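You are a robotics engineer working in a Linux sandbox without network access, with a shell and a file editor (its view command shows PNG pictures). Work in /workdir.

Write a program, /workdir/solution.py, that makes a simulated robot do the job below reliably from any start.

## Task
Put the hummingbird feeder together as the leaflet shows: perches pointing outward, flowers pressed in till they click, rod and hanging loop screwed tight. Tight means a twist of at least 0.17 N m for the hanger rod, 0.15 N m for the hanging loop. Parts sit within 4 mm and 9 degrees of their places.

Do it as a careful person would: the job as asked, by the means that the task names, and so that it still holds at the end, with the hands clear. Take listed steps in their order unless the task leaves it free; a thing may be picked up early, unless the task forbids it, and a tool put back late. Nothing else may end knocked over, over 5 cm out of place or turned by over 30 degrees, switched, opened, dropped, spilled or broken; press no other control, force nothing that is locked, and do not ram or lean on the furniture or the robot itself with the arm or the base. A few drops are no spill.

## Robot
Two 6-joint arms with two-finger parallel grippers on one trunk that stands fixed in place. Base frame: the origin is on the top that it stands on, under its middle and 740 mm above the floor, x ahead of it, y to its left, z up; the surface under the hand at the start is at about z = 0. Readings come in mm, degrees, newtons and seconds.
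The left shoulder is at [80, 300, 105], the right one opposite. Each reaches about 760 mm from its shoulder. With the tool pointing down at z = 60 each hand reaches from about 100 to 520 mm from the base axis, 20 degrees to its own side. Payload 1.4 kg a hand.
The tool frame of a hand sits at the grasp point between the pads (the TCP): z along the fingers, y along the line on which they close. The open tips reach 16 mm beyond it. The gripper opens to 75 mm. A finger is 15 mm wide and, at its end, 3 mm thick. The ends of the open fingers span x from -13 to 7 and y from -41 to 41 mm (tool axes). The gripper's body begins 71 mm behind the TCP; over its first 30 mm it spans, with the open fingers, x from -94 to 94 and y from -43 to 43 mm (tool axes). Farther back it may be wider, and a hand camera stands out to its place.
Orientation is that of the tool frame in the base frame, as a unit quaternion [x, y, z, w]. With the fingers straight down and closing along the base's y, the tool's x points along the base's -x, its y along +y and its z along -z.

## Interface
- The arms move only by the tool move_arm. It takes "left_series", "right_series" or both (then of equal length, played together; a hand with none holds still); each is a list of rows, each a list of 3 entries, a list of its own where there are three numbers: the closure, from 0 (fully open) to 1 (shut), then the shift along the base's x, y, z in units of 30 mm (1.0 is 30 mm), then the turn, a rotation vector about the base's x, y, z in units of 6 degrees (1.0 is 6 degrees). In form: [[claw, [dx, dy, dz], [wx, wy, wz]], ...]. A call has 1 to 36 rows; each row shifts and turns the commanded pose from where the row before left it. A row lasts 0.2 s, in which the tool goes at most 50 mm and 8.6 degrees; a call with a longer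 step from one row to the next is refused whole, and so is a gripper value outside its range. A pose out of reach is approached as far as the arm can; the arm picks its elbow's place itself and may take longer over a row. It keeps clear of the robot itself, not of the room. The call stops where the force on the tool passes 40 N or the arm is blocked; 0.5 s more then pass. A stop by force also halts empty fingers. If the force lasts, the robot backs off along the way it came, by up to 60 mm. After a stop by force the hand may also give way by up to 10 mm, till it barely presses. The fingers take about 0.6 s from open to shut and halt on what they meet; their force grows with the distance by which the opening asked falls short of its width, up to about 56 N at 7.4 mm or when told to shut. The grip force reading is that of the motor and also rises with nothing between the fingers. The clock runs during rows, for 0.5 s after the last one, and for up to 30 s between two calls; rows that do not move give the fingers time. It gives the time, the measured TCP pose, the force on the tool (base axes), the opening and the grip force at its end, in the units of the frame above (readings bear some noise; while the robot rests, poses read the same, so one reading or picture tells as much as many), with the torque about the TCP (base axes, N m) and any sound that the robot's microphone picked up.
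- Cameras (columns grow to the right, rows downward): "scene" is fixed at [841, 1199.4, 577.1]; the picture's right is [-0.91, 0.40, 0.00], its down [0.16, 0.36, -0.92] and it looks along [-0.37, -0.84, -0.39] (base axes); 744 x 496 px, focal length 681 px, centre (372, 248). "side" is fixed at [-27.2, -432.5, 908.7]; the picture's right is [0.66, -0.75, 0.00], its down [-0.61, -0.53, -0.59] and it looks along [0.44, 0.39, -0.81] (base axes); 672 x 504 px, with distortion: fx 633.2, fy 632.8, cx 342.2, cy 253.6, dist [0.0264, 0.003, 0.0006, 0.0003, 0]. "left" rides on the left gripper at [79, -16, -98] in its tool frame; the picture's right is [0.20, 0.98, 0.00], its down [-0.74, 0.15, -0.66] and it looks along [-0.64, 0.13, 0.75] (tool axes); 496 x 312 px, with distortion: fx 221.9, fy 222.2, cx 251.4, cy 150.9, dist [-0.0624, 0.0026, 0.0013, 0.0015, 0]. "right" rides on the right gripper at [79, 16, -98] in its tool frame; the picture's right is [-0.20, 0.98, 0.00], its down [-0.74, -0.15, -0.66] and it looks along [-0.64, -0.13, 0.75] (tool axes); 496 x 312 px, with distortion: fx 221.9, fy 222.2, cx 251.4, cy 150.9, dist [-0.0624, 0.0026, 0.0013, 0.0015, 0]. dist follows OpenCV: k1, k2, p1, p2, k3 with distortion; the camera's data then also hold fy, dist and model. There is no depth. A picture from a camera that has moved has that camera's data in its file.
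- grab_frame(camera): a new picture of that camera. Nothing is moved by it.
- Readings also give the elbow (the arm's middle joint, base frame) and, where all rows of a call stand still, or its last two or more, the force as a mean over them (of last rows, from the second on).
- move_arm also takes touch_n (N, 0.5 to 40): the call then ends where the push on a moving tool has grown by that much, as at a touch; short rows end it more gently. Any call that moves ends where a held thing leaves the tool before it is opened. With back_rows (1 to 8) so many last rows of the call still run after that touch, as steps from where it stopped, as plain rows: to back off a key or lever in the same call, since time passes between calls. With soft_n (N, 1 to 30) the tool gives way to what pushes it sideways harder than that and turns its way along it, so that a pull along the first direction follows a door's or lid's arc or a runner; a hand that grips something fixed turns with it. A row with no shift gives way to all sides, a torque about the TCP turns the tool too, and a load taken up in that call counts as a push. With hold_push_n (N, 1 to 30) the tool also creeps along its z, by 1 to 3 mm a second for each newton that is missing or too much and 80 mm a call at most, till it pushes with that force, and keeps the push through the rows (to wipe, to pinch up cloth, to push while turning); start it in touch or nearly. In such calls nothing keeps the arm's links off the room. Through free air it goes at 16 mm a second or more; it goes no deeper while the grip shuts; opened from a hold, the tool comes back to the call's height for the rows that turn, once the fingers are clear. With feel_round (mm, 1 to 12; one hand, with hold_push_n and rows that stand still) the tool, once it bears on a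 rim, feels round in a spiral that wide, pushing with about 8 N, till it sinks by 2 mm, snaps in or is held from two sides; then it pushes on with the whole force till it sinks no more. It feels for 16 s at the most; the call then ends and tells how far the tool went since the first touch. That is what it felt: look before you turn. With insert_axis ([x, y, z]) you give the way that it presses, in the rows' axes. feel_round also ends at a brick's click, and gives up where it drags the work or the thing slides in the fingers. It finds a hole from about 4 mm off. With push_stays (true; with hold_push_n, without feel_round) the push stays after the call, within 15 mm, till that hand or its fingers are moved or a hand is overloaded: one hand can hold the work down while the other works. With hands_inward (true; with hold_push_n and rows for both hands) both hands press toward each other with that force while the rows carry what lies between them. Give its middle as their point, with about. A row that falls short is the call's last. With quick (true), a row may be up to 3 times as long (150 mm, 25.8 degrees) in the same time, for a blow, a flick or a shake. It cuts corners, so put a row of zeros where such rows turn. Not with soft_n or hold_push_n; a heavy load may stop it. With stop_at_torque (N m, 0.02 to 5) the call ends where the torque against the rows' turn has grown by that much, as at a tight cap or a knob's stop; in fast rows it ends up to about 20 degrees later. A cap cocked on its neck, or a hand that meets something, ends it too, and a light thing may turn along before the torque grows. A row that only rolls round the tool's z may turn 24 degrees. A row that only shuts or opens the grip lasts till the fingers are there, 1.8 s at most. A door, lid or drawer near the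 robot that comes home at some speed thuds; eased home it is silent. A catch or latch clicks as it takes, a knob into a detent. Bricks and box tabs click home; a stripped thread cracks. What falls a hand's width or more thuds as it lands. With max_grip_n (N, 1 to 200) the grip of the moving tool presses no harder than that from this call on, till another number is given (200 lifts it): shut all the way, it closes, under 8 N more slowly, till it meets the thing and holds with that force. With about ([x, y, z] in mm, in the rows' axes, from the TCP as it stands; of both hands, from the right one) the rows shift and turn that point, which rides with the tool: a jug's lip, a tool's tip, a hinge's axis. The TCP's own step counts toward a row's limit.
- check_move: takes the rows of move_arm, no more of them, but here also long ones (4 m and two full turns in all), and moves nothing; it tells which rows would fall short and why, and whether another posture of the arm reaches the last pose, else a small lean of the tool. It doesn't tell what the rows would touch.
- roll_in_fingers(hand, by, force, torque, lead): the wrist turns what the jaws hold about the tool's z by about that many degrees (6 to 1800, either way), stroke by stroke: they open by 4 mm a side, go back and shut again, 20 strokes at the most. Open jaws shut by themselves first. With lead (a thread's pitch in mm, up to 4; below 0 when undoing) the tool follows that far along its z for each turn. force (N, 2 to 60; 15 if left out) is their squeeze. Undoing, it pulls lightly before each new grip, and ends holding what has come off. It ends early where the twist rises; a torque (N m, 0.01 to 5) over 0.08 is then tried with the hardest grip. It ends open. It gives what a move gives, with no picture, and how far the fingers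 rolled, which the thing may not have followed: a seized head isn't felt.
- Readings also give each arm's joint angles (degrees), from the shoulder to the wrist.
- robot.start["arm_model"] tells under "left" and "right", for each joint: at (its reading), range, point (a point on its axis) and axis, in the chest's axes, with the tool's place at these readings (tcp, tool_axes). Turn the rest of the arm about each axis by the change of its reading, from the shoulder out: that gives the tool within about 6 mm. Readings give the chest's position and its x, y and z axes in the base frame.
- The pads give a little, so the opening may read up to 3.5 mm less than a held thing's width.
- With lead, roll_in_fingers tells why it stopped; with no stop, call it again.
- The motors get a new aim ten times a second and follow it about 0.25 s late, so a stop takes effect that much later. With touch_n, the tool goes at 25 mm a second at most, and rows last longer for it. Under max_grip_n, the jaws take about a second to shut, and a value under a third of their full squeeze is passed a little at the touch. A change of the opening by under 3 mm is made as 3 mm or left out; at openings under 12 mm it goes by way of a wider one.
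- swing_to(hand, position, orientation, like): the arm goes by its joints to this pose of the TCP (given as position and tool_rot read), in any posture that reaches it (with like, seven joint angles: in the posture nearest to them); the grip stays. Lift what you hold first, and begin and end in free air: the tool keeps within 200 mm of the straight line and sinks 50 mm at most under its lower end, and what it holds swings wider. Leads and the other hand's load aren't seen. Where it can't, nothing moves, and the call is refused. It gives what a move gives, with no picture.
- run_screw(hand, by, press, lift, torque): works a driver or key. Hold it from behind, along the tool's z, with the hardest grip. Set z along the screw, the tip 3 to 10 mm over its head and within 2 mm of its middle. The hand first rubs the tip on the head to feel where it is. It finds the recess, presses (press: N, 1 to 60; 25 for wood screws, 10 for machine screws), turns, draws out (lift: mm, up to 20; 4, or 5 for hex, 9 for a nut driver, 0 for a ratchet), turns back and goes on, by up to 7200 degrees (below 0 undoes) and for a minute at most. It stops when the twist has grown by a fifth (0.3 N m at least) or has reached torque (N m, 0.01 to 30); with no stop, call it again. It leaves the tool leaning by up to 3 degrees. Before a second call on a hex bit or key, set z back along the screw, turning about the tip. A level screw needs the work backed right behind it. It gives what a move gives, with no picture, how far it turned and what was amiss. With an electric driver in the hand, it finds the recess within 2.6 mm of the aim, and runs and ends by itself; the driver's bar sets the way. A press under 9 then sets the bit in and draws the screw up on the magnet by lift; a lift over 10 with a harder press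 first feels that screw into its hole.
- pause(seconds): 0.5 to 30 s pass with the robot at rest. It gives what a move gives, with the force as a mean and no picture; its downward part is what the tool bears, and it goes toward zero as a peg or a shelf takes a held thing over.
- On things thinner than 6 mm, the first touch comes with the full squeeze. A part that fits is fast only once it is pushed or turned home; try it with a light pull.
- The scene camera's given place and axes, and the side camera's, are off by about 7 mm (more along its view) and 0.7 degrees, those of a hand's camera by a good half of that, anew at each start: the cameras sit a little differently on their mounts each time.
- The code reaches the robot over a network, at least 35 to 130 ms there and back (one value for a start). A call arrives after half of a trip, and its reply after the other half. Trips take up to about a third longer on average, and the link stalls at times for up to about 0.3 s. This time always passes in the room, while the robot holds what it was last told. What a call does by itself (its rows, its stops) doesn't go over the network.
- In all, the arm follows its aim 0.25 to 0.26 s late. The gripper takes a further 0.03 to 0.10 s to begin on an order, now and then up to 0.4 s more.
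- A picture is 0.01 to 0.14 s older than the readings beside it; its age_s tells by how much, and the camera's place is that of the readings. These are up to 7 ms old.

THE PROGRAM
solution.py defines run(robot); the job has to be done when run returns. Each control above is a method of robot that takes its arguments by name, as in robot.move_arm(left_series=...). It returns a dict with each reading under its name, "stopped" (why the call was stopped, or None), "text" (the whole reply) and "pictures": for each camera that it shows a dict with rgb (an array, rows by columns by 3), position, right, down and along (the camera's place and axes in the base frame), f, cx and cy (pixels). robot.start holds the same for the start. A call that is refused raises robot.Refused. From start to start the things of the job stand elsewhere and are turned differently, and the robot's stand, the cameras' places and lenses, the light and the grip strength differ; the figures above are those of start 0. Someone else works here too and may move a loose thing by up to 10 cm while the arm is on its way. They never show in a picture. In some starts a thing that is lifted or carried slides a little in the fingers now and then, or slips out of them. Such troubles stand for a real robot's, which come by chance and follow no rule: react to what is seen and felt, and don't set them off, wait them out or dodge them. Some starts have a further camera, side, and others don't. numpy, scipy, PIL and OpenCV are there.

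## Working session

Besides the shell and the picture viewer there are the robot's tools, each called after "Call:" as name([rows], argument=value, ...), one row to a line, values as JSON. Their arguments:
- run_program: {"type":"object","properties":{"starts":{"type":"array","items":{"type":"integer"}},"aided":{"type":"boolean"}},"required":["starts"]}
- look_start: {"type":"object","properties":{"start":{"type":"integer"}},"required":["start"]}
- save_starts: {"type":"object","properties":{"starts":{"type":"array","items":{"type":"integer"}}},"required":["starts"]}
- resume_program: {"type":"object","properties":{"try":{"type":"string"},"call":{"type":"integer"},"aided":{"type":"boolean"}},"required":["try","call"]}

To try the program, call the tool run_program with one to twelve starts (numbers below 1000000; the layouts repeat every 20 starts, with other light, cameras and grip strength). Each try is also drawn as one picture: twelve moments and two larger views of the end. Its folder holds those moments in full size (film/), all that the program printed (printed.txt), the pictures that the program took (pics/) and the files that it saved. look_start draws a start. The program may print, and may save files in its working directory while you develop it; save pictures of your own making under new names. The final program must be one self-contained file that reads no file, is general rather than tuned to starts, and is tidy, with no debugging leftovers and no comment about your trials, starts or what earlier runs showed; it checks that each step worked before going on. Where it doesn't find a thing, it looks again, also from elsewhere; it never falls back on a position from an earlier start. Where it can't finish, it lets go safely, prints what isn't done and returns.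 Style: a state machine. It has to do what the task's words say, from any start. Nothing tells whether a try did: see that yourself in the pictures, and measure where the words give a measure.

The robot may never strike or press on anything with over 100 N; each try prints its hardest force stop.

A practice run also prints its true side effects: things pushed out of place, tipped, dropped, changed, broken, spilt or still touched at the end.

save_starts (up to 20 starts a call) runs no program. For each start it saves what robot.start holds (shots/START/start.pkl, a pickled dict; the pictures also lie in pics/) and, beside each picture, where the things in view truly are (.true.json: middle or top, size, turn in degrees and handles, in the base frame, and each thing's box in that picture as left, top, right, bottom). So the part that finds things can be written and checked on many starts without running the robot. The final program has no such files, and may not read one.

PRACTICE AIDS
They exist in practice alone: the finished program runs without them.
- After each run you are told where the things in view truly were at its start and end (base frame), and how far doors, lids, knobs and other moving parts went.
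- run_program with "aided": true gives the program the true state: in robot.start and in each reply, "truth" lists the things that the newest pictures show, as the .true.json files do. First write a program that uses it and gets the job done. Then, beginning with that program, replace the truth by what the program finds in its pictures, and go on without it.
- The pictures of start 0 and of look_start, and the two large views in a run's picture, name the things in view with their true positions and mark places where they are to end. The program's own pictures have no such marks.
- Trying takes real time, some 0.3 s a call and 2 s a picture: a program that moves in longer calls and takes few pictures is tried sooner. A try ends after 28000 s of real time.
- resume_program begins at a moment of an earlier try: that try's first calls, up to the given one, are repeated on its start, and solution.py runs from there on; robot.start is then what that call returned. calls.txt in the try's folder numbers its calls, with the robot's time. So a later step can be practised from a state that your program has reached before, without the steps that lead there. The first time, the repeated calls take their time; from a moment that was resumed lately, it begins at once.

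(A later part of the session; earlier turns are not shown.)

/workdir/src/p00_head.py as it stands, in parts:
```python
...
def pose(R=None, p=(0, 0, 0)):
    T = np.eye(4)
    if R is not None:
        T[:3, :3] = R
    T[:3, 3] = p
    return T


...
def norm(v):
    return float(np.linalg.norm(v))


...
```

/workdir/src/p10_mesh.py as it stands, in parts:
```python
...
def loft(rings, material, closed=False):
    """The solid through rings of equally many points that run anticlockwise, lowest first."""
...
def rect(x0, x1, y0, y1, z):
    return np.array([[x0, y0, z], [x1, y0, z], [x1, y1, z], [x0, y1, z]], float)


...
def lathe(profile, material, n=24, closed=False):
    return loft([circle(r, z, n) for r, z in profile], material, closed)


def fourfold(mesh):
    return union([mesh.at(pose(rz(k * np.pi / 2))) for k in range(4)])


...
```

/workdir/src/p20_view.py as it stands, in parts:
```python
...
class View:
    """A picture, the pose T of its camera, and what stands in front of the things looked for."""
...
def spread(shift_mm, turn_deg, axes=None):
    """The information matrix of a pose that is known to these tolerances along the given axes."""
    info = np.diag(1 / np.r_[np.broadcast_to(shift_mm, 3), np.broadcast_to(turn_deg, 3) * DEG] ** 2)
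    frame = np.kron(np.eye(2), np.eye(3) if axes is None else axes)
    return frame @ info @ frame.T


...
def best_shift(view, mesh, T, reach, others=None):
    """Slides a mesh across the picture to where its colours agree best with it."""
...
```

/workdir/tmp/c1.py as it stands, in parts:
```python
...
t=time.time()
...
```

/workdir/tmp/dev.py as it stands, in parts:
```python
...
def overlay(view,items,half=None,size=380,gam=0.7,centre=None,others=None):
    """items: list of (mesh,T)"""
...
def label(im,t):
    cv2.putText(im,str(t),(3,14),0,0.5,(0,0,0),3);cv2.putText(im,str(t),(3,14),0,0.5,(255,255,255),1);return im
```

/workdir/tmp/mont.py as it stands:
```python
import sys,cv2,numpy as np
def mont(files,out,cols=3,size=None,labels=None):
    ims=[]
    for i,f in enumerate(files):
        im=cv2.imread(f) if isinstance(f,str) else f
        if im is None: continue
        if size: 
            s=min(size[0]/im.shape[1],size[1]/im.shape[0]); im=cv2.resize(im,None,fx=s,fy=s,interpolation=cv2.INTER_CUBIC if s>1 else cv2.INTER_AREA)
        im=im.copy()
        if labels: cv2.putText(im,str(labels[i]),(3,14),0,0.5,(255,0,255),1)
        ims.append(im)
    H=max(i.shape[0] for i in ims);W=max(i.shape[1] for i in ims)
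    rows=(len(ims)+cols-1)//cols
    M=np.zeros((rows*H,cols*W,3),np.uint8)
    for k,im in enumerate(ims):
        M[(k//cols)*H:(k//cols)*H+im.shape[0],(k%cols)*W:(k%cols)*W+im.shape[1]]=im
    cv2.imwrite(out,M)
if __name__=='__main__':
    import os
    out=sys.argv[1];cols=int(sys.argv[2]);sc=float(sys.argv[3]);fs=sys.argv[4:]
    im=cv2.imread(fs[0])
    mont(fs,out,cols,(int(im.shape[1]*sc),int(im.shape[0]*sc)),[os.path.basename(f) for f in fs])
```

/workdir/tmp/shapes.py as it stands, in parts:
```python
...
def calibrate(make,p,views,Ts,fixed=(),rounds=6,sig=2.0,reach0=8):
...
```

```bash
cd /workdir; cat src/p00_head.py src/p10_mesh.py src/p20_view.py; cat tmp/dev.py
```

```text
"""Assembles the hummingbird feeder with two soft arms and their hand cameras."""
import itertools

import cv2
import numpy as np
from scipy.spatial.transform import Rotation

cv2.setNumThreads(1)

# ---------------------------------------------------------------- rigid motions
DEG = np.pi / 180
X_AXIS, Y_AXIS, UP = np.eye(3)
DOWNWARD = np.diag([-1.0, 1.0, -1.0])


def rx(a):
    c, s = np.cos(a), np.sin(a)
    return np.array([[1, 0, 0], [0, c, -s], [0, s, c]])


def ry(a):
    c, s = np.cos(a), np.sin(a)
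    return np.array([[c, 0, s], [0, 1, 0], [-s, 0, c]])


def rz(a):
    c, s = np.cos(a), np.sin(a)
    return np.array([[c, -s, 0], [s, c, 0], [0, 0, 1]])


def rotation(vector):
    return cv2.Rodrigues(np.asarray(vector, float))[0]


def rotvec(R):
    return Rotation.from_matrix(R).as_rotvec()


def pose(R=None, p=(0, 0, 0)):
    T = np.eye(4)
    if R is not None:
        T[:3, :3] = R
    T[:3, 3] = p
    return T


def shift(x=0.0, y=0.0, z=0.0):
    return pose(None, (x, y, z))


def inv(T):
    return pose(T[:3, :3].T, -T[:3, :3].T @ T[:3, 3])


def apply(T, points):
    return np.asarray(points, float) @ T[:3, :3].T + T[:3, 3]


def moved(T, by):
    return pose(T[:3, :3], T[:3, 3] + by)


def turned(T, R, about):
    return pose(R @ T[:3, :3], about + R @ (T[:3, 3] - about))


def norm(v):
    return float(np.linalg.norm(v))


def unit(v):
    v = np.asarray(v, float)
    return v / (np.linalg.norm(v, axis=-1, keepdims=True) + 1e-12)


def angle_between(a, b):
    return float(np.arccos(np.clip(unit(a) @ unit(b), -1, 1)))


def align(a, b):
    """The least rotation that takes direction a to direction b."""
    axis = np.cross(a, b)
    if norm(axis) < 1e-9:
        axis = np.cross(a, (0.3, 0.5, 0.8))
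    return rotation(unit(axis) * angle_between(a, b))


def gap(A, B):
    """Distance (mm) and angle (degrees) between two poses."""
    cosine = (np.trace(A[:3, :3].T @ B[:3, :3]) - 1) / 2
    return norm(A[:3, 3] - B[:3, 3]), float(np.arccos(np.clip(cosine, -1, 1)) / DEG)


def blend(A, B, t):
    R = rotation(t * rotvec(B[:3, :3] @ A[:3, :3].T)) @ A[:3, :3]
    return pose(R, A[:3, 3] + t * (B[:3, 3] - A[:3, 3]))


def wrap(a, period=2 * np.pi):
    return (a + period / 2) % period - period / 2


def heading(v):
    return float(np.arctan2(v[1], v[0]))


def sigmoid(x):
    return 1 / (1 + np.exp(-np.clip(x, -30, 30)))


# ---------------------------------------------------------------- meshes
GREEN, RED, YELLOW, ORANGE, BRASS, COPPER, BLACK, WOOD, HOLE, FINGER, NOTHING = range(11)


class Mesh:
    """Closed triangle surfaces with a material for each face."""

    def __init__(self, V, F, material):
        self.V, self.F, self.material = V, F, material
        self.N = unit(np.cross(V[F[:, 1]] - V[F[:, 0]], V[F[:, 2]] - V[F[:, 0]]))
        self._edges = None

    def __add__(self, other):
        return Mesh(np.vstack([self.V, other.V]), np.vstack([self.F, other.F + len(self.V)]),
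                    np.concatenate([self.material, other.material]))

    def at(self, T):
        return Mesh(apply(T, self.V), self.F, self.material)

    def edges(self):
        """Vertex pairs, the two faces of each, and whether it is sharp and convex."""
        if self._edges is None:
            half = np.vstack([self.F[:, [0, 1]], self.F[:, [1, 2]], self.F[:, [2, 0]]])
            face = np.tile(np.arange(len(self.F)), 3)
            order = np.argsort(half.min(1) * len(self.V) + half.max(1), kind="stable")
            E, f1, f2 = half[order[::2]], face[order[::2]], face[order[1::2]]
            bend = (self.N[f1] * self.N[f2]).sum(1)
            convex = (np.cross(self.N[f1], self.N[f2]) * (self.V[E[:, 1]] - self.V[E[:, 0]])).sum(1) > 0
            keep = bend < 0.99999
            self._edges = E[keep], f1[keep], f2[keep], bend[keep] < 0.75, convex[keep]
        return self._edges


def union(meshes):
    return sum(meshes[1:], meshes[0])


def loft(rings, material, closed=False):
    """The solid through rings of equally many points that run anticlockwise, lowest first."""
    n, m = len(rings[0]), len(rings)
    i, j = np.arange(n), (np.arange(n) + 1) % n
    V, F = list(rings), []
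    for k in range(m if closed else m - 1):
        a, b = k * n, (k + 1) % m * n
        F += [np.c_[a + i, a + j, b + j], np.c_[a + i, b + j, b + i]]
    if not closed:
        V += [rings[0].mean(0)[None], rings[-1].mean(0)[None]]
        F += [np.c_[j, i, 0 * i + m * n], np.c_[(m - 1) * n + i, (m - 1) * n + j, 0 * i + m * n + 1]]
    F = np.vstack(F)
    return Mesh(np.vstack(V), F, np.full(len(F), material))


def circle(r, z, n=24):
    a = np.arange(n) * 2 * np.pi / n
    r = r * (1 + (np.pi / n) ** 2 / 3)
    return np.c_[r * np.cos(a), r * np.sin(a), np.full(n, float(z))]


def square(side, z, n=24):
    ring = circle(1, z, n)
    ring[:, :2] *= side / 2 / np.abs(ring[:, :2]).max(1, keepdims=True)
    return ring


def rect(x0, x1, y0, y1, z):
    return np.array([[x0, y0, z], [x1, y0, z], [x1, y1, z], [x0, y1, z]], float)


def box(x0, x1, y0, y1, z0, z1, material):
    return loft([rect(x0, x1, y0, y1, z0), rect(x0, x1, y0, y1, z1)], material)


def lathe(profile, material, n=24, closed=False):
    return loft([circle(r, z, n) for r, z in profile], material, closed)


def fourfold(mesh):
    return union([mesh.at(pose(rz(k * np.pi / 2))) for k in range(4)])


def cast(V, F, rays):
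    """Face and depth at which rays from the origin meet a mesh; face -1 where they miss."""
    A, B, C = V[F[:, 0]], V[F[:, 1]], V[F[:, 2]]
    planes = np.stack([np.cross(B, C), np.cross(C, A), np.cross(A, B)])
    volume = (planes[0] * A).sum(1)
    flat = V[:, :2] / np.maximum(V[:, 2:], 1.0)
    near = (flat[F].max(1) >= rays[:, :2].min(0)) & (flat[F].min(1) <= rays[:, :2].max(0))
    front = np.flatnonzero((volume < -1e-6) & near.all(1))
    if not len(front):
        return np.full(len(rays), -1), np.full(len(rays), np.inf)
    planes = (planes[:, front] / volume[front, None]).astype(np.float32)
    a, b, c = (rays.astype(np.float32) @ p.T for p in planes)
    nearness = (a + b + c) * (np.minimum(np.minimum(a, b), c) >= -1e-7)
    best = nearness.argmax(1)
    nearness = nearness[np.arange(len(rays)), best]
    return np.where(nearness > 0, front[best], -1), 1 / np.maximum(nearness, 1e-9)


# ---------------------------------------------------------------- pictures
class View:
    """A picture, the pose T of its camera, and what stands in front of the things looked for."""

    def __init__(self, picture, T=None, blockers=None):
        self.rgb = np.asarray(picture["rgb"]).astype(np.float32)
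        self.height, self.width = self.rgb.shape[:2]
        self.focal = np.array([picture["f"], picture.get("fy", picture["f"])], float)
        self.centre = np.array([picture["cx"], picture["cy"]], float) + PIXEL_ORIGIN
        self.dist = np.asarray(picture.get("dist", np.zeros(5)), float)
        self.T = stated_pose(picture) if T is None else T
        self.blockers = blockers
        self.white = None
        self._maps = {}

    def pixels(self, P):
        """Pixels of points that are given in the camera's frame."""
        x, y = (P[:, :2] / np.maximum(P[:, 2:], 1.0)).T
        k1, k2, p1, p2, k3 = self.dist
        r2 = np.minimum(x * x + y * y, 3.0)
        k = 1 + r2 * (k1 + r2 * (k2 + r2 * k3))
        return np.c_[x * k + 2 * p1 * x * y + p2 * (r2 + 2 * x * x),
                     y * k + 2 * p2 * x * y + p1 * (r2 + 2 * y * y)] * self.focal + self.centre

    def project(self, points):
        return self.pixels(apply(inv(self.T), np.atleast_2d(points)))

    def rays(self, pixels):
        """Directions in the camera's frame, with a depth of one."""
        pixels = np.atleast_2d(pixels)
        rays = np.c_[(pixels - self.centre) / self.focal, np.ones(len(pixels))]
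        for _ in range(8):
            rays[:, :2] += (pixels - self.pixels(rays)) / self.focal
        return rays

    def on_level(self, pixels, z):
        """Where the rays through pixels meet the level plane at height z."""
        d = self.rays(pixels) @ self.T[:3, :3].T
        return self.T[:3, 3] + d * ((z - self.T[2, 3]) / np.minimum(d[:, 2], -1e-3))[:, None]

    def inside(self, pixels, border=0):
        return ((pixels >= border) & (pixels <= np.array([self.width, self.height]) - 1 - border)).all(-1)

    def tones(self):
        """Log lightness, redness and yellowness of each pixel, measured from the table's."""
        if "tones" not in self._maps:
            r, g, b = cv2.split(np.log(cv2.GaussianBlur(self.rgb, (0, 0), 0.6) + 8))
            tones = np.dstack([(r + g + b) / 3, r - g, g - b])
            if self.white is None:
                sample = tones[::4, ::4].reshape(-1, 3)
                plain = (np.abs(sample[:, 1]) < 0.22) & (np.abs(sample[:, 2]) < 0.3)
                plain &= sample[:, 0] > np.percentile(sample[:, 0], 80) - 0.7
                self.white = np.median(sample[plain] if plain.sum() > 50 else sample, 0)
            self._maps["tones"] = cv2.split(tones - self.white.astype(np.float32))
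        return self._maps["tones"]

    def chance(self, material):
        """How much each pixel looks like a material, from 0 to 1."""
        if material not in self._maps:
            self._maps[material] = colour_chance(material, *self.tones()).astype(np.float32)
        return self._maps[material]


PIXEL_ORIGIN = 0.0


def stated_pose(picture):
    u, _, v = np.linalg.svd(np.stack([picture["right"], picture["down"], picture["along"]], 1))
    return pose(u @ v, picture["position"])


def colour_chance(material, light, red, yellow):
    if material == GREEN:
        return sigmoid((-red - 0.22) / 0.05)
    if material == RED:
        return sigmoid((red - 0.45) / 0.08) * sigmoid((0.3 * red - yellow) / 0.06)
    if material == YELLOW:
        return sigmoid((yellow - 0.42) / 0.08) * sigmoid((0.08 + 0.16 * yellow - red) / 0.04)
    if material == BRASS:
        return sigmoid((yellow + 0.5 * red - 0.42) / 0.08) * sigmoid((0.8 * yellow - red) / 0.06)
    if material in (COPPER, ORANGE):
        return sigmoid((red - 0.26) / 0.05) * sigmoid((red - 0.45 * yellow) / 0.05)
    if material in (BLACK, FINGER):
        return sigmoid((-light - 0.6) / 0.12) * sigmoid((0.3 - np.hypot(red + 0.08, yellow + 0.1)) / 0.05)
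    if material == WOOD:
        return sigmoid((yellow - 0.08) / 0.025) * sigmoid((0.45 - yellow) / 0.05) * sigmoid((0.25 - np.abs(red)) / 0.04)
    return np.full_like(light, 0.5)


def sample(image, pixels):
    pixels = pixels.astype(np.float32)
    return cv2.remap(image, pixels[..., 0], pixels[..., 1], cv2.INTER_LINEAR, borderMode=cv2.BORDER_REPLICATE)


# ---------------------------------------------------------------- fitting models to edges
class Outline:
    """Points on the edges of a posed mesh that a view can see, with what lies on either side."""

    def __init__(self, view, mesh, T, others=None, most=260):
        C = inv(view.T) @ T
        V = apply(C, mesh.V)
        E, f1, f2, sharp, convex = mesh.edges()
        facing = ((mesh.N @ C[:3, :3].T) * V[mesh.F[:, 0]]).sum(1) < 0
        a, b = V[E[:, 0]], V[E[:, 1]]
        shown = np.where(facing[f1] == facing[f2], sharp & facing[f1], convex)
        shown = np.flatnonzero(shown & (np.minimum(a[:, 2], b[:, 2]) > 15))
        pa, pb = view.pixels(a[shown]), view.pixels(b[shown])
        length = np.linalg.norm(pb - pa, axis=1) * (view.inside(pa, -40) | view.inside(pb, -40))
        ends = np.cumsum(length)
        total = ends[-1] if len(ends) else 0.0
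        self.spacing = max(1.5, total / most)
        along = np.arange(self.spacing / 2, total, self.spacing)
        k = np.searchsorted(ends, along)
        t = (1 - (ends[k] - along) / length[k])[:, None]
        self.edge, self.t = E[shown[k]], t
        P = a[shown[k]] * (1 - t) + b[shown[k]] * t
        self.pixel = view.pixels(P)
        tangent = unit(view.pixels(P + 0.3 * unit(b[shown[k]] - a[shown[k]])) - self.pixel)
        self.normal = np.c_[tangent[:, 1], -tangent[:, 0]]
        self.point = apply(inv(C), P)
        self.inner = self.outer = np.zeros(len(P), int)
        self.all = len(P)
        if not len(P):
            return
        F, material, N = mesh.F, mesh.material, mesh.N @ C[:3, :3].T
        for extra in (None if others is None else others.at(inv(view.T)), view.blockers):
            if extra is not None:
                F, V = np.vstack([F, extra.F + len(V)]), np.vstack([V, extra.V])
                material, N = np.concatenate([material, extra.material]), np.vstack([N, extra.N])
        ray = P / P[:, 2:]
        aside = np.c_[1.3 * self.normal / view.focal, np.zeros(len(P))]
        face, depth = (v.reshape(3, -1) for v in cast(V, F, np.vstack([ray, ray - aside, ray + aside])))
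        flip = depth[2] < depth[1]
        self.normal[flip] *= -1
        near, far = np.where(flip, face[2], face[1]), np.where(flip, face[1], face[2])
        material = np.append(material, NOTHING)
        self.inner, self.outer = material[near], material[far]
        step = np.abs(depth[1] - depth[2]) > 0.03 * P[:, 2]
        distinct = (self.inner != self.outer) | step | ((N[near] * N[far]).sum(1) < 0.85)
        own = ((near >= 0) & (near < len(mesh.F))) | ((far >= 0) & (far < len(mesh.F)))
        self.keep((depth[0] > P[:, 2] - 0.8) & (near >= 0) & own & distinct & view.inside(self.pixel, 2)
                  & ~((self.inner == FINGER) & (self.outer != NOTHING)) & (self.inner != FINGER) | 
                  ((depth[0] > P[:, 2] - 0.8) & (near >= 0) & (near < len(mesh.F)) & distinct & view.inside(self.pixel, 2)))

    def keep(self, which):
        for name in ("edge", "t", "pixel", "normal", "point", "inner", "outer"):
            setattr(self, name, getattr(self, name)[which])

    def border(self):
        """Which points part two materials that differ in colour."""
        alike = np.isin(self.inner, (BLACK, FINGER)) & np.isin(self.outer, (BLACK, FINGER))
        return (self.inner != self.outer) & ~alike


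def edge_candidates(view, outline, reach):
    """Offsets along each normal at which the picture has an edge, and how well each one suits."""
    steps = np.arange(-reach - 3, reach + 3.01, 0.5)
    line = outline.pixel[:, None] + steps[None, :, None] * outline.normal[:, None]
    beside = outline.normal[:, None, ::-1] * [1, -1]
    colour = (sample(view.rgb, line - beside) + sample(view.rgb, line) + sample(view.rgb, line + beside)) / 3
    slope = np.linalg.norm(colour[:, 8:-4] + colour[:, 7:-5] - colour[:, 5:-7] - colour[:, 4:-8], axis=2) / 2
    lightness = np.minimum(colour[:, 9:-3].mean(2), colour[:, 3:-9].mean(2))
    before, middle, after = slope[:, :-2], slope[:, 1:-1], slope[:, 2:]
    peak = (middle > before) & (middle >= after)
    offset = steps[7:-7] + 0.25 * np.clip((after - before) / (2 * middle - before - after + 1e-6), -1, 1)
    strength = (middle / (5 + 0.12 * lightness[:, 1:-1])) ** 2
    suits = np.zeros_like(middle)
    border = outline.border()
    for inner, outer in set(zip(outline.inner, outline.outer)):
        rows = (outline.inner == inner) & (outline.outer == outer)
        mine = sample(view.chance(outer if inner == HOLE else inner), line[rows])
        low, high = (mine[:, 2:-12] + mine[:, 4:-10]) / 2, (mine[:, 12:-2] + mine[:, 10:-4]) / 2
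        if inner == HOLE:
            suits[rows] = 0.8 * high
        elif outer == HOLE:
            suits[rows] = 0.8 * low
        elif border[rows][0]:
            suits[rows] = low * (1 - high) + 0.08 * low + 0.01
        else:
            suits[rows] = 0.4 * low * high
    return offset, peak * suits * strength / (1 + strength) * view.inside(line[:, 7:-7], 1)


def pixel_jacobian(view, T, outline, pivot):
    """Offsets of the outline's points along their normals, and their change with a small motion."""
    world = apply(T, outline.point)
    P = apply(inv(view.T), world)
    n = outline.normal * view.focal
    along = np.c_[n, -(n * P[:, :2]).sum(1) / P[:, 2]] / P[:, 2:] @ view.T[:3, :3].T
    offset = ((view.pixels(P) - outline.pixel) * outline.normal).sum(1)
    return offset, np.c_[along, np.cross(world - pivot, along)]


def match(candidates, offset, blur):
    """Each point's distance to the edge that it most likely belongs to, and its weight."""
    where, suits = candidates
    miss = where - offset[:, None]
    weight = suits * np.exp(-0.5 * (miss / blur) ** 2)
    sharp = weight ** 2
    return (sharp * miss).sum(1) / (sharp.sum(1) + 1e-12), weight.sum(1) / (weight.sum(1) + 0.15)


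def spread(shift_mm, turn_deg, axes=None):
    """The information matrix of a pose that is known to these tolerances along the given axes."""
    info = np.diag(1 / np.r_[np.broadcast_to(shift_mm, 3), np.broadcast_to(turn_deg, 3) * DEG] ** 2)
    frame = np.kron(np.eye(2), np.eye(3) if axes is None else axes)
    return frame @ info @ frame.T


def difference(T, prior, centre):
    return np.r_[apply(T, centre) - apply(prior, centre), rotvec(T[:3, :3] @ prior[:3, :3].T)]


class Fit:
    """A fitted pose T; score is the share of the model's border that the pictures bear out."""

    def __init__(self, T, score=0.0, seen=0.0, info=None):
        self.T, self.score, self.seen, self.info = T, score, seen, info


def fit(views, mesh, T, info, others=None, reach=8, prior=None, centre=None, most=260):
    """Moves a mesh from pose T until its edges lie on those of the pictures."""
    prior = T if prior is None else prior
    centre = (mesh.V.min(0) + mesh.V.max(0)) / 2 if centre is None else centre
    for span in [r for r in (16, 8, 4) if r <= reach] + [2.5]:
        outlines = [(v, o) for v in views for o in [Outline(v, mesh, T, others, most)] if len(o.point)]
        if not outlines:
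            return Fit(T)
        found = [edge_candidates(v, o, span) for v, o in outlines]
        for blur in np.geomspace(span * 0.55, max(span * 0.22, 0.6), 5):
            pivot = apply(T, centre)
            H, g = info.copy(), -info @ difference(T, prior, centre)
            good = count = 0.0
            for (view, outline), candidates in zip(outlines, found):
                offset, J = pixel_jacobian(view, T, outline, pivot)
                miss, weight = match(candidates, offset, blur)
                border = outline.border()
                good += outline.spacing * (weight[border] > 0.5).sum()
                count += outline.spacing * border.sum()
                weight = weight * min(outline.spacing / 4, 1) / (0.7 * blur) ** 2
                H += J.T @ (J * weight[:, None])
                g += J.T @ (weight * miss)
            step = np.linalg.solve(H, g)
            T = moved(turned(T, rotation(step[3:]), pivot), step[:3])
    return Fit(T, good / max(count, 1), count, H)


def best_shift(view, mesh, T, reach, others=None):
    """Slides a mesh across the picture to where its colours agree best with it."""
    outline = Outline(view, mesh, T, others, 200)
    outline.keep(outline.border() & (outline.inner != HOLE))
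    if len(outline.point) < 8:
        return T
    stride = max(1.5, reach / 14)
    steps = np.arange(-reach, reach + 0.1, stride)
    shifts = np.stack(np.meshgrid(steps, steps), -1).reshape(-1, 1, 2)
    score = -0.08 * len(outline.point) * (shifts[:, 0] ** 2).sum(1) / reach ** 2
    for material in set(outline.inner):
        rows = outline.inner == material
        at, across = outline.pixel[rows] + shifts, max(1.8, 0.8 * stride) * outline.normal[rows]
        score += (sample(view.chance(material), at - across) - sample(view.chance(material), at + across)).sum(1)
    middle = outline.pixel.mean(0)
    before, after = view.rays([middle, middle + shifts[score.argmax(), 0]]) @ view.T[:3, :3].T
    return turned(T, align(before, after), view.T[:3, 3])


import sys,glob,pickle,time,json,os
sys.path.insert(0,'/workdir/tmp')
for _f in sorted(glob.glob('/workdir/src/p[0-9][0-9]_*.py')): exec(compile(open(_f).read(),_f,'exec'))
from mont import mont
np.set_printoptions(precision=2,suppress=True,linewidth=200)
def overlay(view,items,half=None,size=380,gam=0.7,centre=None,others=None):
    """items: list of (mesh,T)"""
    outs=[Outline(view,m,T,others,500) for m,T in items]
    px=np.vstack([o.pixel for o in outs])
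    if centre is None: centre=(px.min(0)+px.max(0))/2 if len(px) else view.centre
    if half is None: half=(px.max(0)-px.min(0)).max()/2+8 if len(px) else 100
    s=size/2/half
    M=np.array([[s,0,(half-centre[0])*s],[0,s,(half-centre[1])*s]],float)
    im=cv2.warpAffine(np.ascontiguousarray(view.rgb[:,:,::-1]),M,(size,size),flags=cv2.INTER_CUBIC)
    im=(255*(np.clip(im,0,255)/255.)**gam).astype(np.uint8)
    for o in outs:
        for p,b in zip(o.pixel,o.border()):
            q=(p-centre+half)*s
            cv2.circle(im,(int(q[0]*16),int(q[1]*16)),14,(255,0,255) if b else (255,255,0),-1,cv2.LINE_AA,4)
    return im
def label(im,t):
    cv2.putText(im,str(t),(3,14),0,0.5,(0,0,0),3);cv2.putText(im,str(t),(3,14),0,0.5,(255,255,255),1);return im
```

View /workdir/start0/pics/000_side.png

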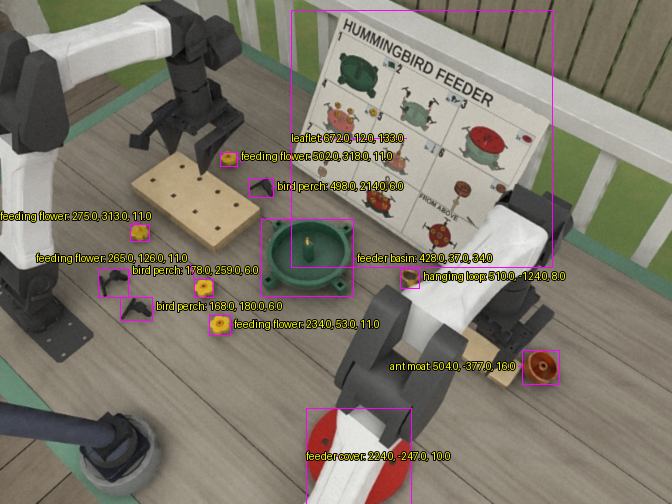

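```bash
cd /workdir; cat tmp/shapes.py; cat tmp/c3.py; cat src/e4.py; cat tmp/mont.py
```

```text
from dev import *
def basin(p):
    bowl=lathe([(p['r0'],0),(p['ro'],p['z1']),(p['ro'],p['h']),(p['ri'],p['h']),(p['rf'],p['zf'])],GREEN,48)
    w=p['lw']/2
    lug=loft([rect(66,p['lx'],-w,w,p['lz0']),rect(66,p['lx'],-w,w,p['lz']),rect(p['sx']-p['s']/2,p['sx']+p['s']/2,-p['s']/2,p['s']/2,p['lz']),rect(p['sx']-p['s']/2,p['sx']+p['s']/2,-p['s']/2,p['s']/2,p['lz']-12)],GREEN)
    post=box(-p['pw']/2,p['pw']/2,-p['pw']/2,p['pw']/2,2,p['pz'],GREEN)
    return bowl+fourfold(lug)+post+lathe([(p['sr'],p['pz']-1),(p['sr'],p['top']-.8),(p['sr']-.8,p['top'])],BRASS,12)
BASIN=dict(r0=66,z1=8,ro=73,h=32,ri=65,rf=65,zf=5,lw=20,lx=95,lz0=0,lz=24,sx=85,s=9,pw=14,pz=54,sr=3,top=68)
def cover(p):
    m=loft([circle(p['r'],0,48),circle(p['r'],p['t'],48),circle(p['hr'],p['t'],48),circle(p['hr'],p['h'],48),square(p['s'],p['h'],48),square(p['s'],0,48)],RED,True)
    return m+fourfold(lathe([(p['fr'],p['t']-.5),(p['fr'],p['t']+.03)],HOLE,12).at(shift(p['fx'])))
COVER=dict(r=74.5,t=5,hr=14,h=20,s=14,fr=4,fx=50)
def flower(p):
    a=np.radians(np.arange(40)*9.);d=wrap(a,2*np.pi/5)
    r=p['c']*np.cos(d)+np.sqrt(p['r']**2-(p['c']*np.sin(d))**2)
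    ring=lambda z:np.c_[r*np.cos(a),r*np.sin(a),0*a+z]
    return loft([ring(p['z0']),ring(p['z1'])],YELLOW)+lathe([(p['tr'],0),(p['sr'],p['tz']),(p['sr'],p['z0']+1)],YELLOW,16)+lathe([(p['er'],p['z1']-1),(p['er'],p['top'])],ORANGE,16)
FLOWER=dict(c=8.5,r=7,z0=12,z1=20,tr=2.5,tz=3,sr=4,er=6,top=21)
def perch(p):
    sq=lambda s,z:rect(-s/2,s/2,-s/2,s/2,z)
    m=loft([sq(p['tip'],0),sq(p['peg'],p['tz']),sq(p['peg'],p['z0']+1)],BLACK)+box(-p['bx']/2,p['bx']/2,-p['by']/2,p['by']/2,p['z0'],p['top'],BLACK)
    m=m+lathe([(p['ar'],0),(p['ar'],p['L'])],BLACK,12).at(pose(ry(np.pi/2),(0,0,p['az'])))
    return m+lathe([(p['br'],-p['w']),(p['br'],p['w'])],BLACK,12).at(pose(rx(np.pi/2),(p['L'],0,p['az'])))
PERCH=dict(tip=6.5,peg=8,tz=3,z0=16,bx=13,by=13,top=31,ar=2.5,L=33,az=22,br=2.5,w=21)
def moat(p): return lathe([(p['r'],0),(p['r'],p['h']),(p['ri'],p['h']),(p['ri'],p['f']),(p['tr'],p['f']),(p['tr'],p['th']),(p['hr'],p['th']),(p['hr'],0)],COPPER,32,True)
MOAT=dict(r=25,h=20,ri=22,f=3,tr=7,th=20,hr=3.4)
def rod(p): return lathe([(p['br'],0),(p['br'],p['bz']),(p['r'],p['cz']),(p['r'],p['f0']),(p['fr'],p['f0']),(p['fr'],p['f1']),(p['tr'],p['f1']),(p['tr'],p['top'])],BRASS,20)
ROD=dict(br=12,bz=16,r=4,cz=22,f0=72,fr=8,f1=75,tr=3,top=107)
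def loop(p):
    m=lathe([(p['hr'],10),(p['hr'],0),(p['br'],0),(p['br'],p['bz']),(p['nr'],p['cz'])],BRASS,20)
    a=np.arange(10)*2*np.pi/10
    return m+lathe(list(zip(p['R']+p['r']*np.cos(a),p['r']*np.sin(a))),BRASS,20,True).at(pose(rx(np.pi/2),(0,0,p['z'])))
LOOP=dict(hr=3.2,br=10,bz=16,nr=4,cz=21,R=14,r=3,z=34)
def calibrate(make,p,views,Ts,fixed=(),rounds=6,sig=2.0,reach0=8):
    p=dict(p);p0=dict(p);keys=[k for k in p if k not in fixed];Ts=list(Ts)
    for it in range(rounds):
        m=make(p);dV=[(make({**p,k:p[k]+.01}).V-m.V)/.01 for k in keys]
        n=len(keys);H=np.eye(n)/sig**2;g=np.array([p0[k]-p[k] for k in keys])/sig**2;sc=[];res=[]
        for i,v in enumerate(views):
            f=fit([v],m,Ts[i],spread(10,8),reach=reach0 if it<2 else 4);T=Ts[i]=f.T;sc.append(f.score)
            o=Outline(v,m,T,None,600)
            if len(o.point)<10: continue
            blur=max(0.7,3*.7**it)
            off,J=pixel_jacobian(v,T,o,T[:3,3]);miss,w=match(edge_candidates(v,o,6),off,blur)
            Jp=np.stack([(((d[o.edge[:,0]]*(1-o.t)+d[o.edge[:,1]]*o.t)@T[:3,:3].T)*J[:,:3]).sum(1) for d in dV],1)
            res.append(np.sqrt((w*miss**2).sum()/w.sum()));w=w*min(o.spacing/4,1)/(.7*blur)**2
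            A=J.T@(J*w[:,None])+spread(10,8);B=J.T@(Jp*w[:,None]);Ai=np.linalg.inv(A)
            H+=Jp.T@(Jp*w[:,None])-B.T@Ai@B;g+=Jp.T@(w*miss)-B.T@Ai@(J.T@(w*miss))
        st=np.linalg.solve(H,g)
        for k,d in zip(keys,st):p[k]+=d
    sd=np.sqrt(np.diag(np.linalg.inv(H)))
    print(' '.join('%s=%.2f(%.2f)'%(k,p[k],s) for k,s in zip(keys,sd)));print(np.array(sc),np.array(res))
    return p,Ts
from shapes import *
import shapes
sys.path.insert(0,'src');import kin0
ZS=[16,8,-5,-20,-35,-50,-62]
FP={}
for i,(a,b,t,n) in enumerate(zip([-4,-10,-17,-27,-42,-62,-80],[5,7,8,9,10,11,12],[1.5,4,8,13,18,22,24],[0,0,0,.3,.8,1.2,1.5])):
    FP.update({f'a{i}':a,f'b{i}':b,f't{i}':t,f'n{i}':n})
FP['z0']=16
def fingers(p,w):
    zs=[p['z0']]+ZS[1:]
    f=lambda s:loft([rect(p[f'a{i}'],p[f'b{i}'],*sorted((s*(w/2+p[f'n{i}']),s*(w/2+p[f't{i}']))),zs[i]) for i in range(6,-1,-1)],BLACK)
    return f(1)+f(-1)
views=[];Ts=[];W=[];I=[]
for s in range(20):
    d=pickle.load(open(f'shots/{s}/start.pkl','rb'))
    for h in ('left','right'):
        views.append(View(d['pictures'][h]));Ts.append(kin0.readT(h,d));W.append(75);I.append(spread(3,.4))
n0=len(views)
for l in [l for l in pickle.load(open('runs/007_start0/log.pkl','rb'))][:10]:
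    v=View(l['pic']);v.blockers=fingers(FP,75).at(inv(v.T)@kin0.readT('right',l['r']));v.blockers.material[:]=FINGER
    views.append(v);Ts.append(kin0.readT('left',l['r']));W.append(l['r']['left_grip_width']);I.append(spread(6,2.5))
P0=list(Ts)
for i in range(n0,len(views)): Ts[i]=best_shift(views[i],fingers(FP,W[i]),Ts[i],14)
p=dict(FP);keys=[k for k in p if k not in('n0','n1')]
for it in range(12):
    n=len(keys);H=np.eye(n)/9;g=np.array([FP[k]-p[k] for k in keys])/9;M={}
    for i,v in enumerate(views):
        w_=round(W[i])
        if w_ not in M:
            m=fingers(p,w_);M[w_]=m,[(fingers({**p,k:p[k]+.01},w_).V-m.V)/.01 for k in keys]
        m,dV=M[w_]
        T=Ts[i]=fit([v],m,Ts[i],I[i],reach=16 if it<2 and i<n0 else 4,prior=P0[i],centre=np.zeros(3)).T
        o=Outline(v,m,T,None,400);o.keep(o.border()&(o.point[:,2]>-58))
        blur=max(0.8,6*.7**it)
        off,J=pixel_jacobian(v,T,o,T[:3,3]);miss,w=match(edge_candidates(v,o,10 if it<5 else 4),off,blur)
        Jp=np.stack([(((d[o.edge[:,0]]*(1-o.t)+d[o.edge[:,1]]*o.t)@T[:3,:3].T)*J[:,:3]).sum(1) for d in dV],1)
        w=w*min(o.spacing/4,1)/(.7*blur)**2*(1 if i>=n0 else .2)
        A=J.T@(J*w[:,None])+I[i];B=J.T@(Jp*w[:,None]);Ai=np.linalg.inv(A)
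        H+=Jp.T@(Jp*w[:,None])-B.T@Ai@B;g+=Jp.T@(w*miss)-B.T@Ai@(J.T@(w*miss)-I[i]@difference(T,P0[i],np.zeros(3)))
    for k,d in zip(keys,np.linalg.solve(H,g)):p[k]+=d
sd=dict(zip(keys,np.sqrt(np.diag(np.linalg.inv(H)))))
for c in 'abtn': print(c,' '.join('%.1f(%.1f)'%(p[f'{c}{i}'],sd.get(f'{c}{i}',0)) for i in range(7)))
print(p['z0'])
E=np.array([np.r_[(inv(P0[i])@Ts[i])[:3,3],rotvec((inv(P0[i])@Ts[i])[:3,:3])/DEG] for i in range(n0)])
for k in (0,1):print(E[k::2].mean(0),E[k::2].std(0))
mont([overlay(views[i],[(fingers(p,W[i]),Ts[i])],size=470,gam=.55) for i in (0,3,n0,n0+2,n0+3,n0+4,n0+6,n0+8)],'tmp/a.png',4)
# stiffness
FR=pickle.load(open('runs/007_start0/fr.pkl','rb'))
for h in ('left','right'):
    A=[];B=[]
    for hh,qc,q,r in FR:
        if hh!=h:continue
        T=kin0.fk(h,q);J=np.stack([np.r_[(U[:3,3]-T[:3,3])/1000,rotvec(U[:3,:3]@T[:3,:3].T)]/1e-4 for U in [kin0.fk(h,q+1e-4*e) for e in np.eye(6)]],1)
        A.append(qc-q);B.append(-J.T@np.r_[r[h+'_wrist_force'],r[h+'_ft_torque']])
    A=np.array(A);B=np.array(B)
    for j in range(6):
        c=np.polyfit(A[:,j],B[:,j],1);print(h,j,c,(B[:,j]-np.polyval(c,A[:,j])).std().round(2),B[:,j].std().round(2))
import sys; sys.path.insert(0,'/workdir/src')
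from kin0 import *
def run(robot):
    rng=np.random.default_rng(1)
    L=Arm(robot,'left');R=Arm(robot,'right')
    tr=robot.start['truth'];c=np.array([t for t in tr if t['name']=='feeder basin'][0]['centre'])
    lf=[t for t in tr if t['name']=='leaflet'];front=lf[0]['centre'][0]-110 if lf else 480
    H=lambda a:fk(a.h,np.array([20 if a.h=='left' else -20,-15,95,60,0,0])*D)
    PU=[]
    try:
        for a in (L,R): a.swing(H(a))
        for a in (L,R):
            C=[]
            while len(C)<22:
                az=rng.uniform(-np.pi,np.pi);t=rng.uniform(0,70)*D
                Rt=ex(t*np.array([np.cos(az),np.sin(az),0]))@rz(rng.uniform(-np.pi,np.pi))@DOWN
                d=rng.uniform(190,420);off=(a.X@np.array([rng.uniform(-.55,.55)*d,-.36*d,d,1]))[:3]
                T=pose(Rt,c-Rt@off);q=ik(a.h,T)
                if margin(q)<5 or abs(q[4])>60*D or abs(q[5])>105*D: continue
                P=np.array([(0,41,16),(0,-41,16),(104,20,-110),(104,-20,-110),(15,70,-71),(15,-70,-71),(-90,70,-71),(-90,-70,-71),(-120,0,-170)])@Rt.T+T[:3,3]
                if P[:,2].min()<(100 if a.h=='left' else 135) or (P[:,0]-P[:,2]*.4).max()>front-15 or (T@a.X)[2,3]<150: continue
                if np.hypot(*(P[:,:2]-BASE[a.h][:2]).T).min()<130 or (P[:,1]*np.sign(BASE[a.h][1])).min()<-200 or P[:,0].min()<90: continue
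                C.append((q[5],T))
            C.sort(key=lambda x:x[0]+rng.normal()*.3)
            for _,T in C:
                r=a.goj(T,3)
                if extra(r) or r['stopped']: a.swing(H(a));continue
                snap(a,tag='cal')
            a.swing(H(a))
            a.goj(fk(a.h,np.array([65 if a.h=='left' else -65,0,80,60,0,0])*D))
            for g in (0,.45,.8):
                a.grip(g,4);snap(a,tag='fing')
            a.grip(0,1)
            a.goj(H(a))
        for a in (L,R):
            s=1 if a.h=='left' else -1
            for Rt,p in ((rz(s*80*D)@DOWN,[90,s*570,0]),(rz(s*80*D)@ry(-40*D)@DOWN,[90,s*640,0]),(rz(s*80*D)@rx(30*D)@ry(-10*D)@DOWN,[130,s*600,0])):
                a.g=1;a.goj(fk(a.h,np.array([s*70,0,80,60,0,0])*D));a.goj(pose(Rt,np.array(p)+[0,0,50]))
                for z in (25,18,12,6,0,-6,-12,-18,-24):
                    r=a.gol(pose(Rt,np.array(p)+[0,0,z]),v=8,hold=4);PU.append((a.h,a.cmd,r))
                    if r['stopped']:break
                a.gol(pose(Rt,np.array(p)+[0,0,60]));a.swing(fk(a.h,np.array([s*70,0,80,60,0,0])*D))
    finally: dump();pickle.dump(PU,open('pu.pkl','wb'))
import sys,cv2,numpy as np
def mont(files,out,cols=3,size=None,labels=None):
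    ims=[]
    for i,f in enumerate(files):
        im=cv2.imread(f) if isinstance(f,str) else f
        if im is None: continue
        if size: 
            s=min(size[0]/im.shape[1],size[1]/im.shape[0]); im=cv2.resize(im,None,fx=s,fy=s,interpolation=cv2.INTER_CUBIC if s>1 else cv2.INTER_AREA)
        im=im.copy()
        if labels: cv2.putText(im,str(labels[i]),(3,14),0,0.5,(255,0,255),1)
        ims.append(im)
    H=max(i.shape[0] for i in ims);W=max(i.shape[1] for i in ims)
    rows=(len(ims)+cols-1)//cols
    M=np.zeros((rows*H,cols*W,3),np.uint8)
    for k,im in enumerate(ims):
        M[(k//cols)*H:(k//cols)*H+im.shape[0],(k%cols)*W:(k%cols)*W+im.shape[1]]=im
    cv2.imwrite(out,M)
if __name__=='__main__':
    import os
    out=sys.argv[1];cols=int(sys.argv[2]);sc=float(sys.argv[3]);fs=sys.argv[4:]
    im=cv2.imread(fs[0])
    mont(fs,out,cols,(int(im.shape[1]*sc),int(im.shape[0]*sc)),[os.path.basename(f) for f in fs])
```

```bash
cd /workdir; cat shots/0/pics/*side*.true.json | python3 -c "
import json,sys
d=json.load(sys.stdin)
print(json.dumps(d)[:5000])"; ls start0/pics shots/0/pics
```

```text
{"time_s": 0.0, "things": [{"name": "feeder basin", "centre": [428.0, 37.0, 34.0], "size": [190.0, 190.0, 68.0], "yaw": -9.0, "tilt": 0, "foot_top_z": [0.0, 68.0], "box": [261, 219, 353, 296]}, {"name": "feeder cover", "centre": [224.0, -247.0, 10.0], "size": [149.0, 149.0, 20.0], "yaw": -66.0, "tilt": 0, "foot_top_z": [0.0, 20.0], "box": [306, 408, 411, 507]}, {"name": "bird perch", "centre": [593.0, 464.0, 6.0], "size": [42.0, 42.0, 31.0], "yaw": 56.0, "tilt": 37, "foot_top_z": [-19.0, 31.0]}, {"name": "bird perch", "centre": [498.0, 214.0, 6.0], "size": [42.0, 42.0, 31.0], "yaw": 81.0, "tilt": 37, "foot_top_z": [-19.0, 31.0], "box": [249, 178, 273, 197]}, {"name":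 "bird perch", "centre": [168.0, 180.0, 6.0], "size": [42.0, 42.0, 31.0], "yaw": 112.0, "tilt": 37, "foot_top_z": [-19.0, 31.0], "box": [120, 297, 152, 320]}, {"name": "bird perch", "centre": [178.0, 259.0, 6.0], "size": [42.0, 42.0, 31.0], "yaw": 154.0, "tilt": 37, "foot_top_z": [-19.0, 31.0], "box": [98, 269, 128, 297]}, {"name": "ant moat", "centre": [504.0, -377.0, 16.0], "size": [50.0, 50.0, 20.0], "yaw": 89.0, "tilt": 15, "foot_top_z": [-2.0, 34.0], "box": [522, 350, 559, 384]}, {"name": "feeding flower", "centre": [265.0, 126.0, 11.0], "size": [31.0, 31.0, 21.0], "yaw": -150.0, "tilt": 0, "foot_top_z": [0.0, 21.0], "box": [194, 279, 213, 297]}, {"name": "feeding flower", "centre": [234.0, 53.0, 11.0], "size": [31.0, 31.0, 21.0], "yaw": -84.0, "tilt": 0, "foot_top_z": [0.0, 21.0], "box": [209, 315, 230, 335]}, {"name": "feeding flower", "centre": [502.0, 318.0, 11.0], "size": [31.0, 31.0, 21.0], "yaw": -155.0, "tilt": 0, "foot_top_z": [0.0, 21.0], "box": [220, 152, 237, 166]}, {"name": "feeding flower", "centre": [275.0, 313.0, 11.0], "size": [31.0, 31.0, 21.0], "yaw": -56.0, "tilt": 180, "foot_top_z": [0.0, 21.0], "box": [130, 224, 149, 241]}, {"name": "hanger rod", "centre": [470.0, -210.0, 66.0], "size": [24.0, 24.0, 107.0], "yaw": -90.0, "tilt": 0, "foot_top_z": [12.0, 119.0]}, {"name": "hanging loop", "centre": [510.0, -124.0, 8.0], "size": [34.0, 20.0, 51.0], "yaw": 135.0, "tilt": 101, "foot_top_z": [-10.0, 25.0], "box": [400, 269, 419, 288]}, {"name": "leaflet", "centre": [672.0, 12.0, 133.0], "size": [420.0, 193.0, 265.0], "yaw": -92.0, "tilt": 0, "foot_top_z": [0.0, 265.0], "box": [291, 10, 552, 267]}]}
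shots/0/pics:
000_left.json
000_left.png
000_left.true.json
000_right.json
000_right.png
000_right.true.json
000_scene.json
000_scene.png
000_scene.true.json
000_side.json
000_side.png
000_side.true.json

start0/pics:
000_left.json
000_left.png
000_right.json
000_right.png
000_scene.json
000_scene.png
000_side.json
000_side.png
```

```bash
cd /workdir; cat tmp/c1.py; cat > tmp/c4.py <<'EOF'
from shapes import *
sys.path.insert(0,'src');import kin0
def basin2(p):
    bowl=lathe([(p['r0'],0),(p['r0'],p['z1']),(p['rb'],p['z1']),(p['ro'],p['h']),(p['ri'],p['h']),(p['rf'],p['zf'])],GREEN,48)
    w=p['lw']/2
    lug=loft([rect(66,p['lx'],-w,w,p['lz0']),rect(66,p['lx'],-w,w,p['lz']),rect(p['sx']-p['s']/2,p['sx']+p['s']/2,-p['s']/2,p['s']/2,p['lz']),rect(p['sx']-p['s']/2,p['sx']+p['s']/2,-p['s']/2,p['s']/2,p['lz']-14)],GREEN)
    post=box(-p['pw']/2,p['pw']/2,-p['pw']/2,p['pw']/2,2,p['pz'],GREEN)
    return bowl+fourfold(lug)+post+lathe([(p['sr'],p['pz']-1),(p['sr'],p['top']-.8),(p['sr']-.8,p['top'])],BRASS,12)
B2=dict(r0=64,z1=8.2,rb=71.5,ro=71.5,h=34.4,ri=63.6,rf=63.6,zf=8.1,lw=17.6,lx=95,lz0=8.3,lz=26.2,sx=86.4,s=8.8,pw=14.1,pz=51.15,sr=2.9,top=68)
if __name__=='__main__':
    views=[];Ts=[]
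    m=basin2(B2)
    for s in (0,4,6,10,15,35):
        L=[l for l in pickle.load(open(f'runs/008_start{s}/log.pkl','rb')) if l['tag']=='cal']
        b=[t for l in L for t in l['truth'] if t['name']=='feeder basin'][0]
        T0=pose(rz(b['yaw']*DEG),(b['centre'][0],b['centre'][1],0))
        sc=[]
        for l in L:
            v=View(l['pic']);T=best_shift(v,m,T0,36);f=fit([v],m,T,spread(15,5),reach=8);sc.append(f.score)
            if f.score>.8 and norm(v.T[:3,3]-T0[:3,3])<300: views.append(v);Ts.append(f.T)
        print(s,np.array(sc))
    print(len(views))
    p,Ts=calibrate(basin2,B2,views[::2],Ts[::2],fixed=('lx',),rounds=4)
    mont([overlay(views[2*i],[(basin2(p),Ts[i])],size=470) for i in range(0,40,5)],'tmp/a.png',4)
EOF
time python3 tmp/c4.py
```

```text
from shapes import *
L=pickle.load(open('runs/004_start0/log.pkl','rb'))+pickle.load(open('runs/006_start0/log.pkl','rb'))
def V(tag): return [View(l['pic']) for l in L if l['tag']==tag]
ims=[]
def go(make,p,views,T,fixed,yaws=(0,),sh=30,**k):
    m=make(p);Ts=[]
    for v in views:
        best=None
        for y in yaws:
            T0=best_shift(v,m,T@pose(rz(y*DEG)),sh)
            f=fit([v],m,T0,spread(8,4),reach=8)
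            if best is None or f.score>best.score:best=f
        Ts.append(best.T)
    p,Ts=calibrate(make,p,views,Ts,fixed,**k)
    for v,T in list(zip(views,Ts))[:5]: ims.append(overlay(v,[(make(p),T)]))
    return p,Ts
t=time.time()
go(basin,BASIN,V('basin')[7:]+V('basin')[:7],pose(rz(-9*DEG),(428,37,0)),('lx','lz0'),rounds=9,sig=4);print(time.time()-t)
go(cover,COVER,V('cover')[:7],pose(rz(-66*DEG),(224,-247,0)),('r',),(0,45))
go(moat,MOAT,V('moat'),pose(rx(15*DEG),(504,-377,6)),('r',))
go(rod,ROD,V('rod'),pose(None,(470,-210,12)),('top',),rounds=9,sig=4)
mont(ims,'tmp/a.png',5)
0 [0.98 0.82 0.64 0.74 0.8  0.64 0.69 0.69 0.66 0.71 0.69 0.87 0.66 0.88 0.71 0.78 0.74 0.76 0.62 0.88 0.75 0.64 0.72 0.56 0.74 0.72 0.79 0.77 0.57 0.71 0.56 0.64 0.72 0.71 0.61 0.74 0.74 0.81 0.58
 0.86 0.76 0.74 0.68 0.92]
4 [0.94 0.74 0.9  0.78 0.68 0.92 0.76 0.78 0.83 0.73 0.69 0.68 0.74 0.7  0.68 0.52 0.64 0.62 0.7  0.52 0.67 0.71 0.74 0.5  0.91 0.87 0.93 0.94 0.67 0.82 0.77 0.8  0.46 0.76 0.88 0.91 0.92 0.89 0.68
 0.84 0.46 0.93 0.65 0.92]
6 [0.68 0.94 0.85 0.74 0.95 0.72 0.72 0.9  0.64 0.77 0.79 0.78 0.68 0.7  0.91 0.68 0.71 0.66 0.66 0.49 0.49 0.82 0.91 0.89 0.71 0.77 0.81 0.83 0.84 0.72 0.83 0.86 0.85 0.76 0.83 0.74 0.95 0.74 0.85
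 0.86 0.81 0.85 0.88 0.88]
10 [0.69 0.94 0.95 0.64 0.91 0.78 0.46 0.65 0.71 0.74 0.65 0.75 0.62 0.68 0.68 0.48 0.53 0.34 0.65 0.71 0.63 0.95 0.95 0.71 0.75 0.7  0.68 0.85 0.7  0.87 0.86 0.6  0.61 0.78 0.69 0.75 0.64 0.71 0.58
 0.71 0.73 0.68 0.78 0.92]
15 [0.9  0.65 0.9  0.68 0.63 0.92 0.71 0.62 0.62 0.68 0.62 0.7  0.61 0.55 0.69 0.62 0.46 0.58 0.94 0.52 0.62 0.63 0.59 0.73 0.86 0.7  0.78 0.49 0.62 0.74 0.55 0.78 0.81 0.77 0.64 0.69 0.76 0.73 0.74
 0.91 0.94 0.84 0.78 0.82]
35 [0.97 0.7  0.95 0.7  0.72 0.93 0.72 0.66 0.71 0.79 0.72 0.76 0.7  0.64 0.65 0.71 0.59 0.75 0.92 0.66 0.75 0.71 0.53 0.64 0.77 0.56 0.78 0.81 0.52 0.43 0.64 0.59 0.61 0.79 0.57 0.58 0.57 0.64 0.49
 0.68 0.78 0.85 0.38 0.71]
34
r0=62.58(0.18) z1=14.67(0.65) rb=70.05(0.15) ro=71.61(0.05) h=31.41(0.47) ri=63.52(0.05) rf=64.35(0.09) zf=3.73(0.51) lw=17.79(0.08) lz0=5.91(0.51) lz=23.45(0.47) sx=86.44(0.08) s=8.47(0.09) pw=14.22(0.09) pz=48.07(0.51) sr=2.63(0.06) top=65.58(0.51)
[0.98 0.96 0.95 0.86 0.91 0.82 0.88 0.93 0.91 0.84 0.91 0.97 0.94 0.93 0.92 0.89 0.94] [0.38 0.37 0.37 0.46 0.41 0.39 0.39 0.38 0.4  0.43 0.44 0.37 0.4  0.39 0.43 0.44 0.34]Traceback (most recent call last):
  File "/workdir/tmp/c4.py", line 24, in <module>
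    mont([overlay(views[2*i],[(basin2(p),Ts[i])],size=470) for i in range(0,40,5)],'tmp/a.png',4)
                  ~~~~~^^^^^
IndexError: list index out of range

real	0m7.184s
user	0m13.233s
sys	0m0.724s
```

```bash
cd /workdir; cat > tmp/c5.py <<'EOF'
from c4 import *
m=basin2(B2);ims=[]
s=10
L=[l for l in pickle.load(open(f'runs/008_start{s}/log.pkl','rb')) if l['tag']=='cal']
b=[t for l in L for t in l['truth'] if t['name']=='feeder basin'][0]
T0=pose(rz(b['yaw']*DEG),(b['centre'][0],b['centre'][1],0))
for i in (0,1,3,6,15,16,17,24):
    l=L[i];v=View(l['pic']);T=best_shift(v,m,T0,36);f=fit([v],m,T,spread(15,5),reach=8)
    ims.append(label(overlay(v,[(m,f.T)],size=470),'%.2f'%f.score))
mont(ims,'tmp/a.png',4)
EOF
python3 tmp/c5.py
```

```text
(no output)
```

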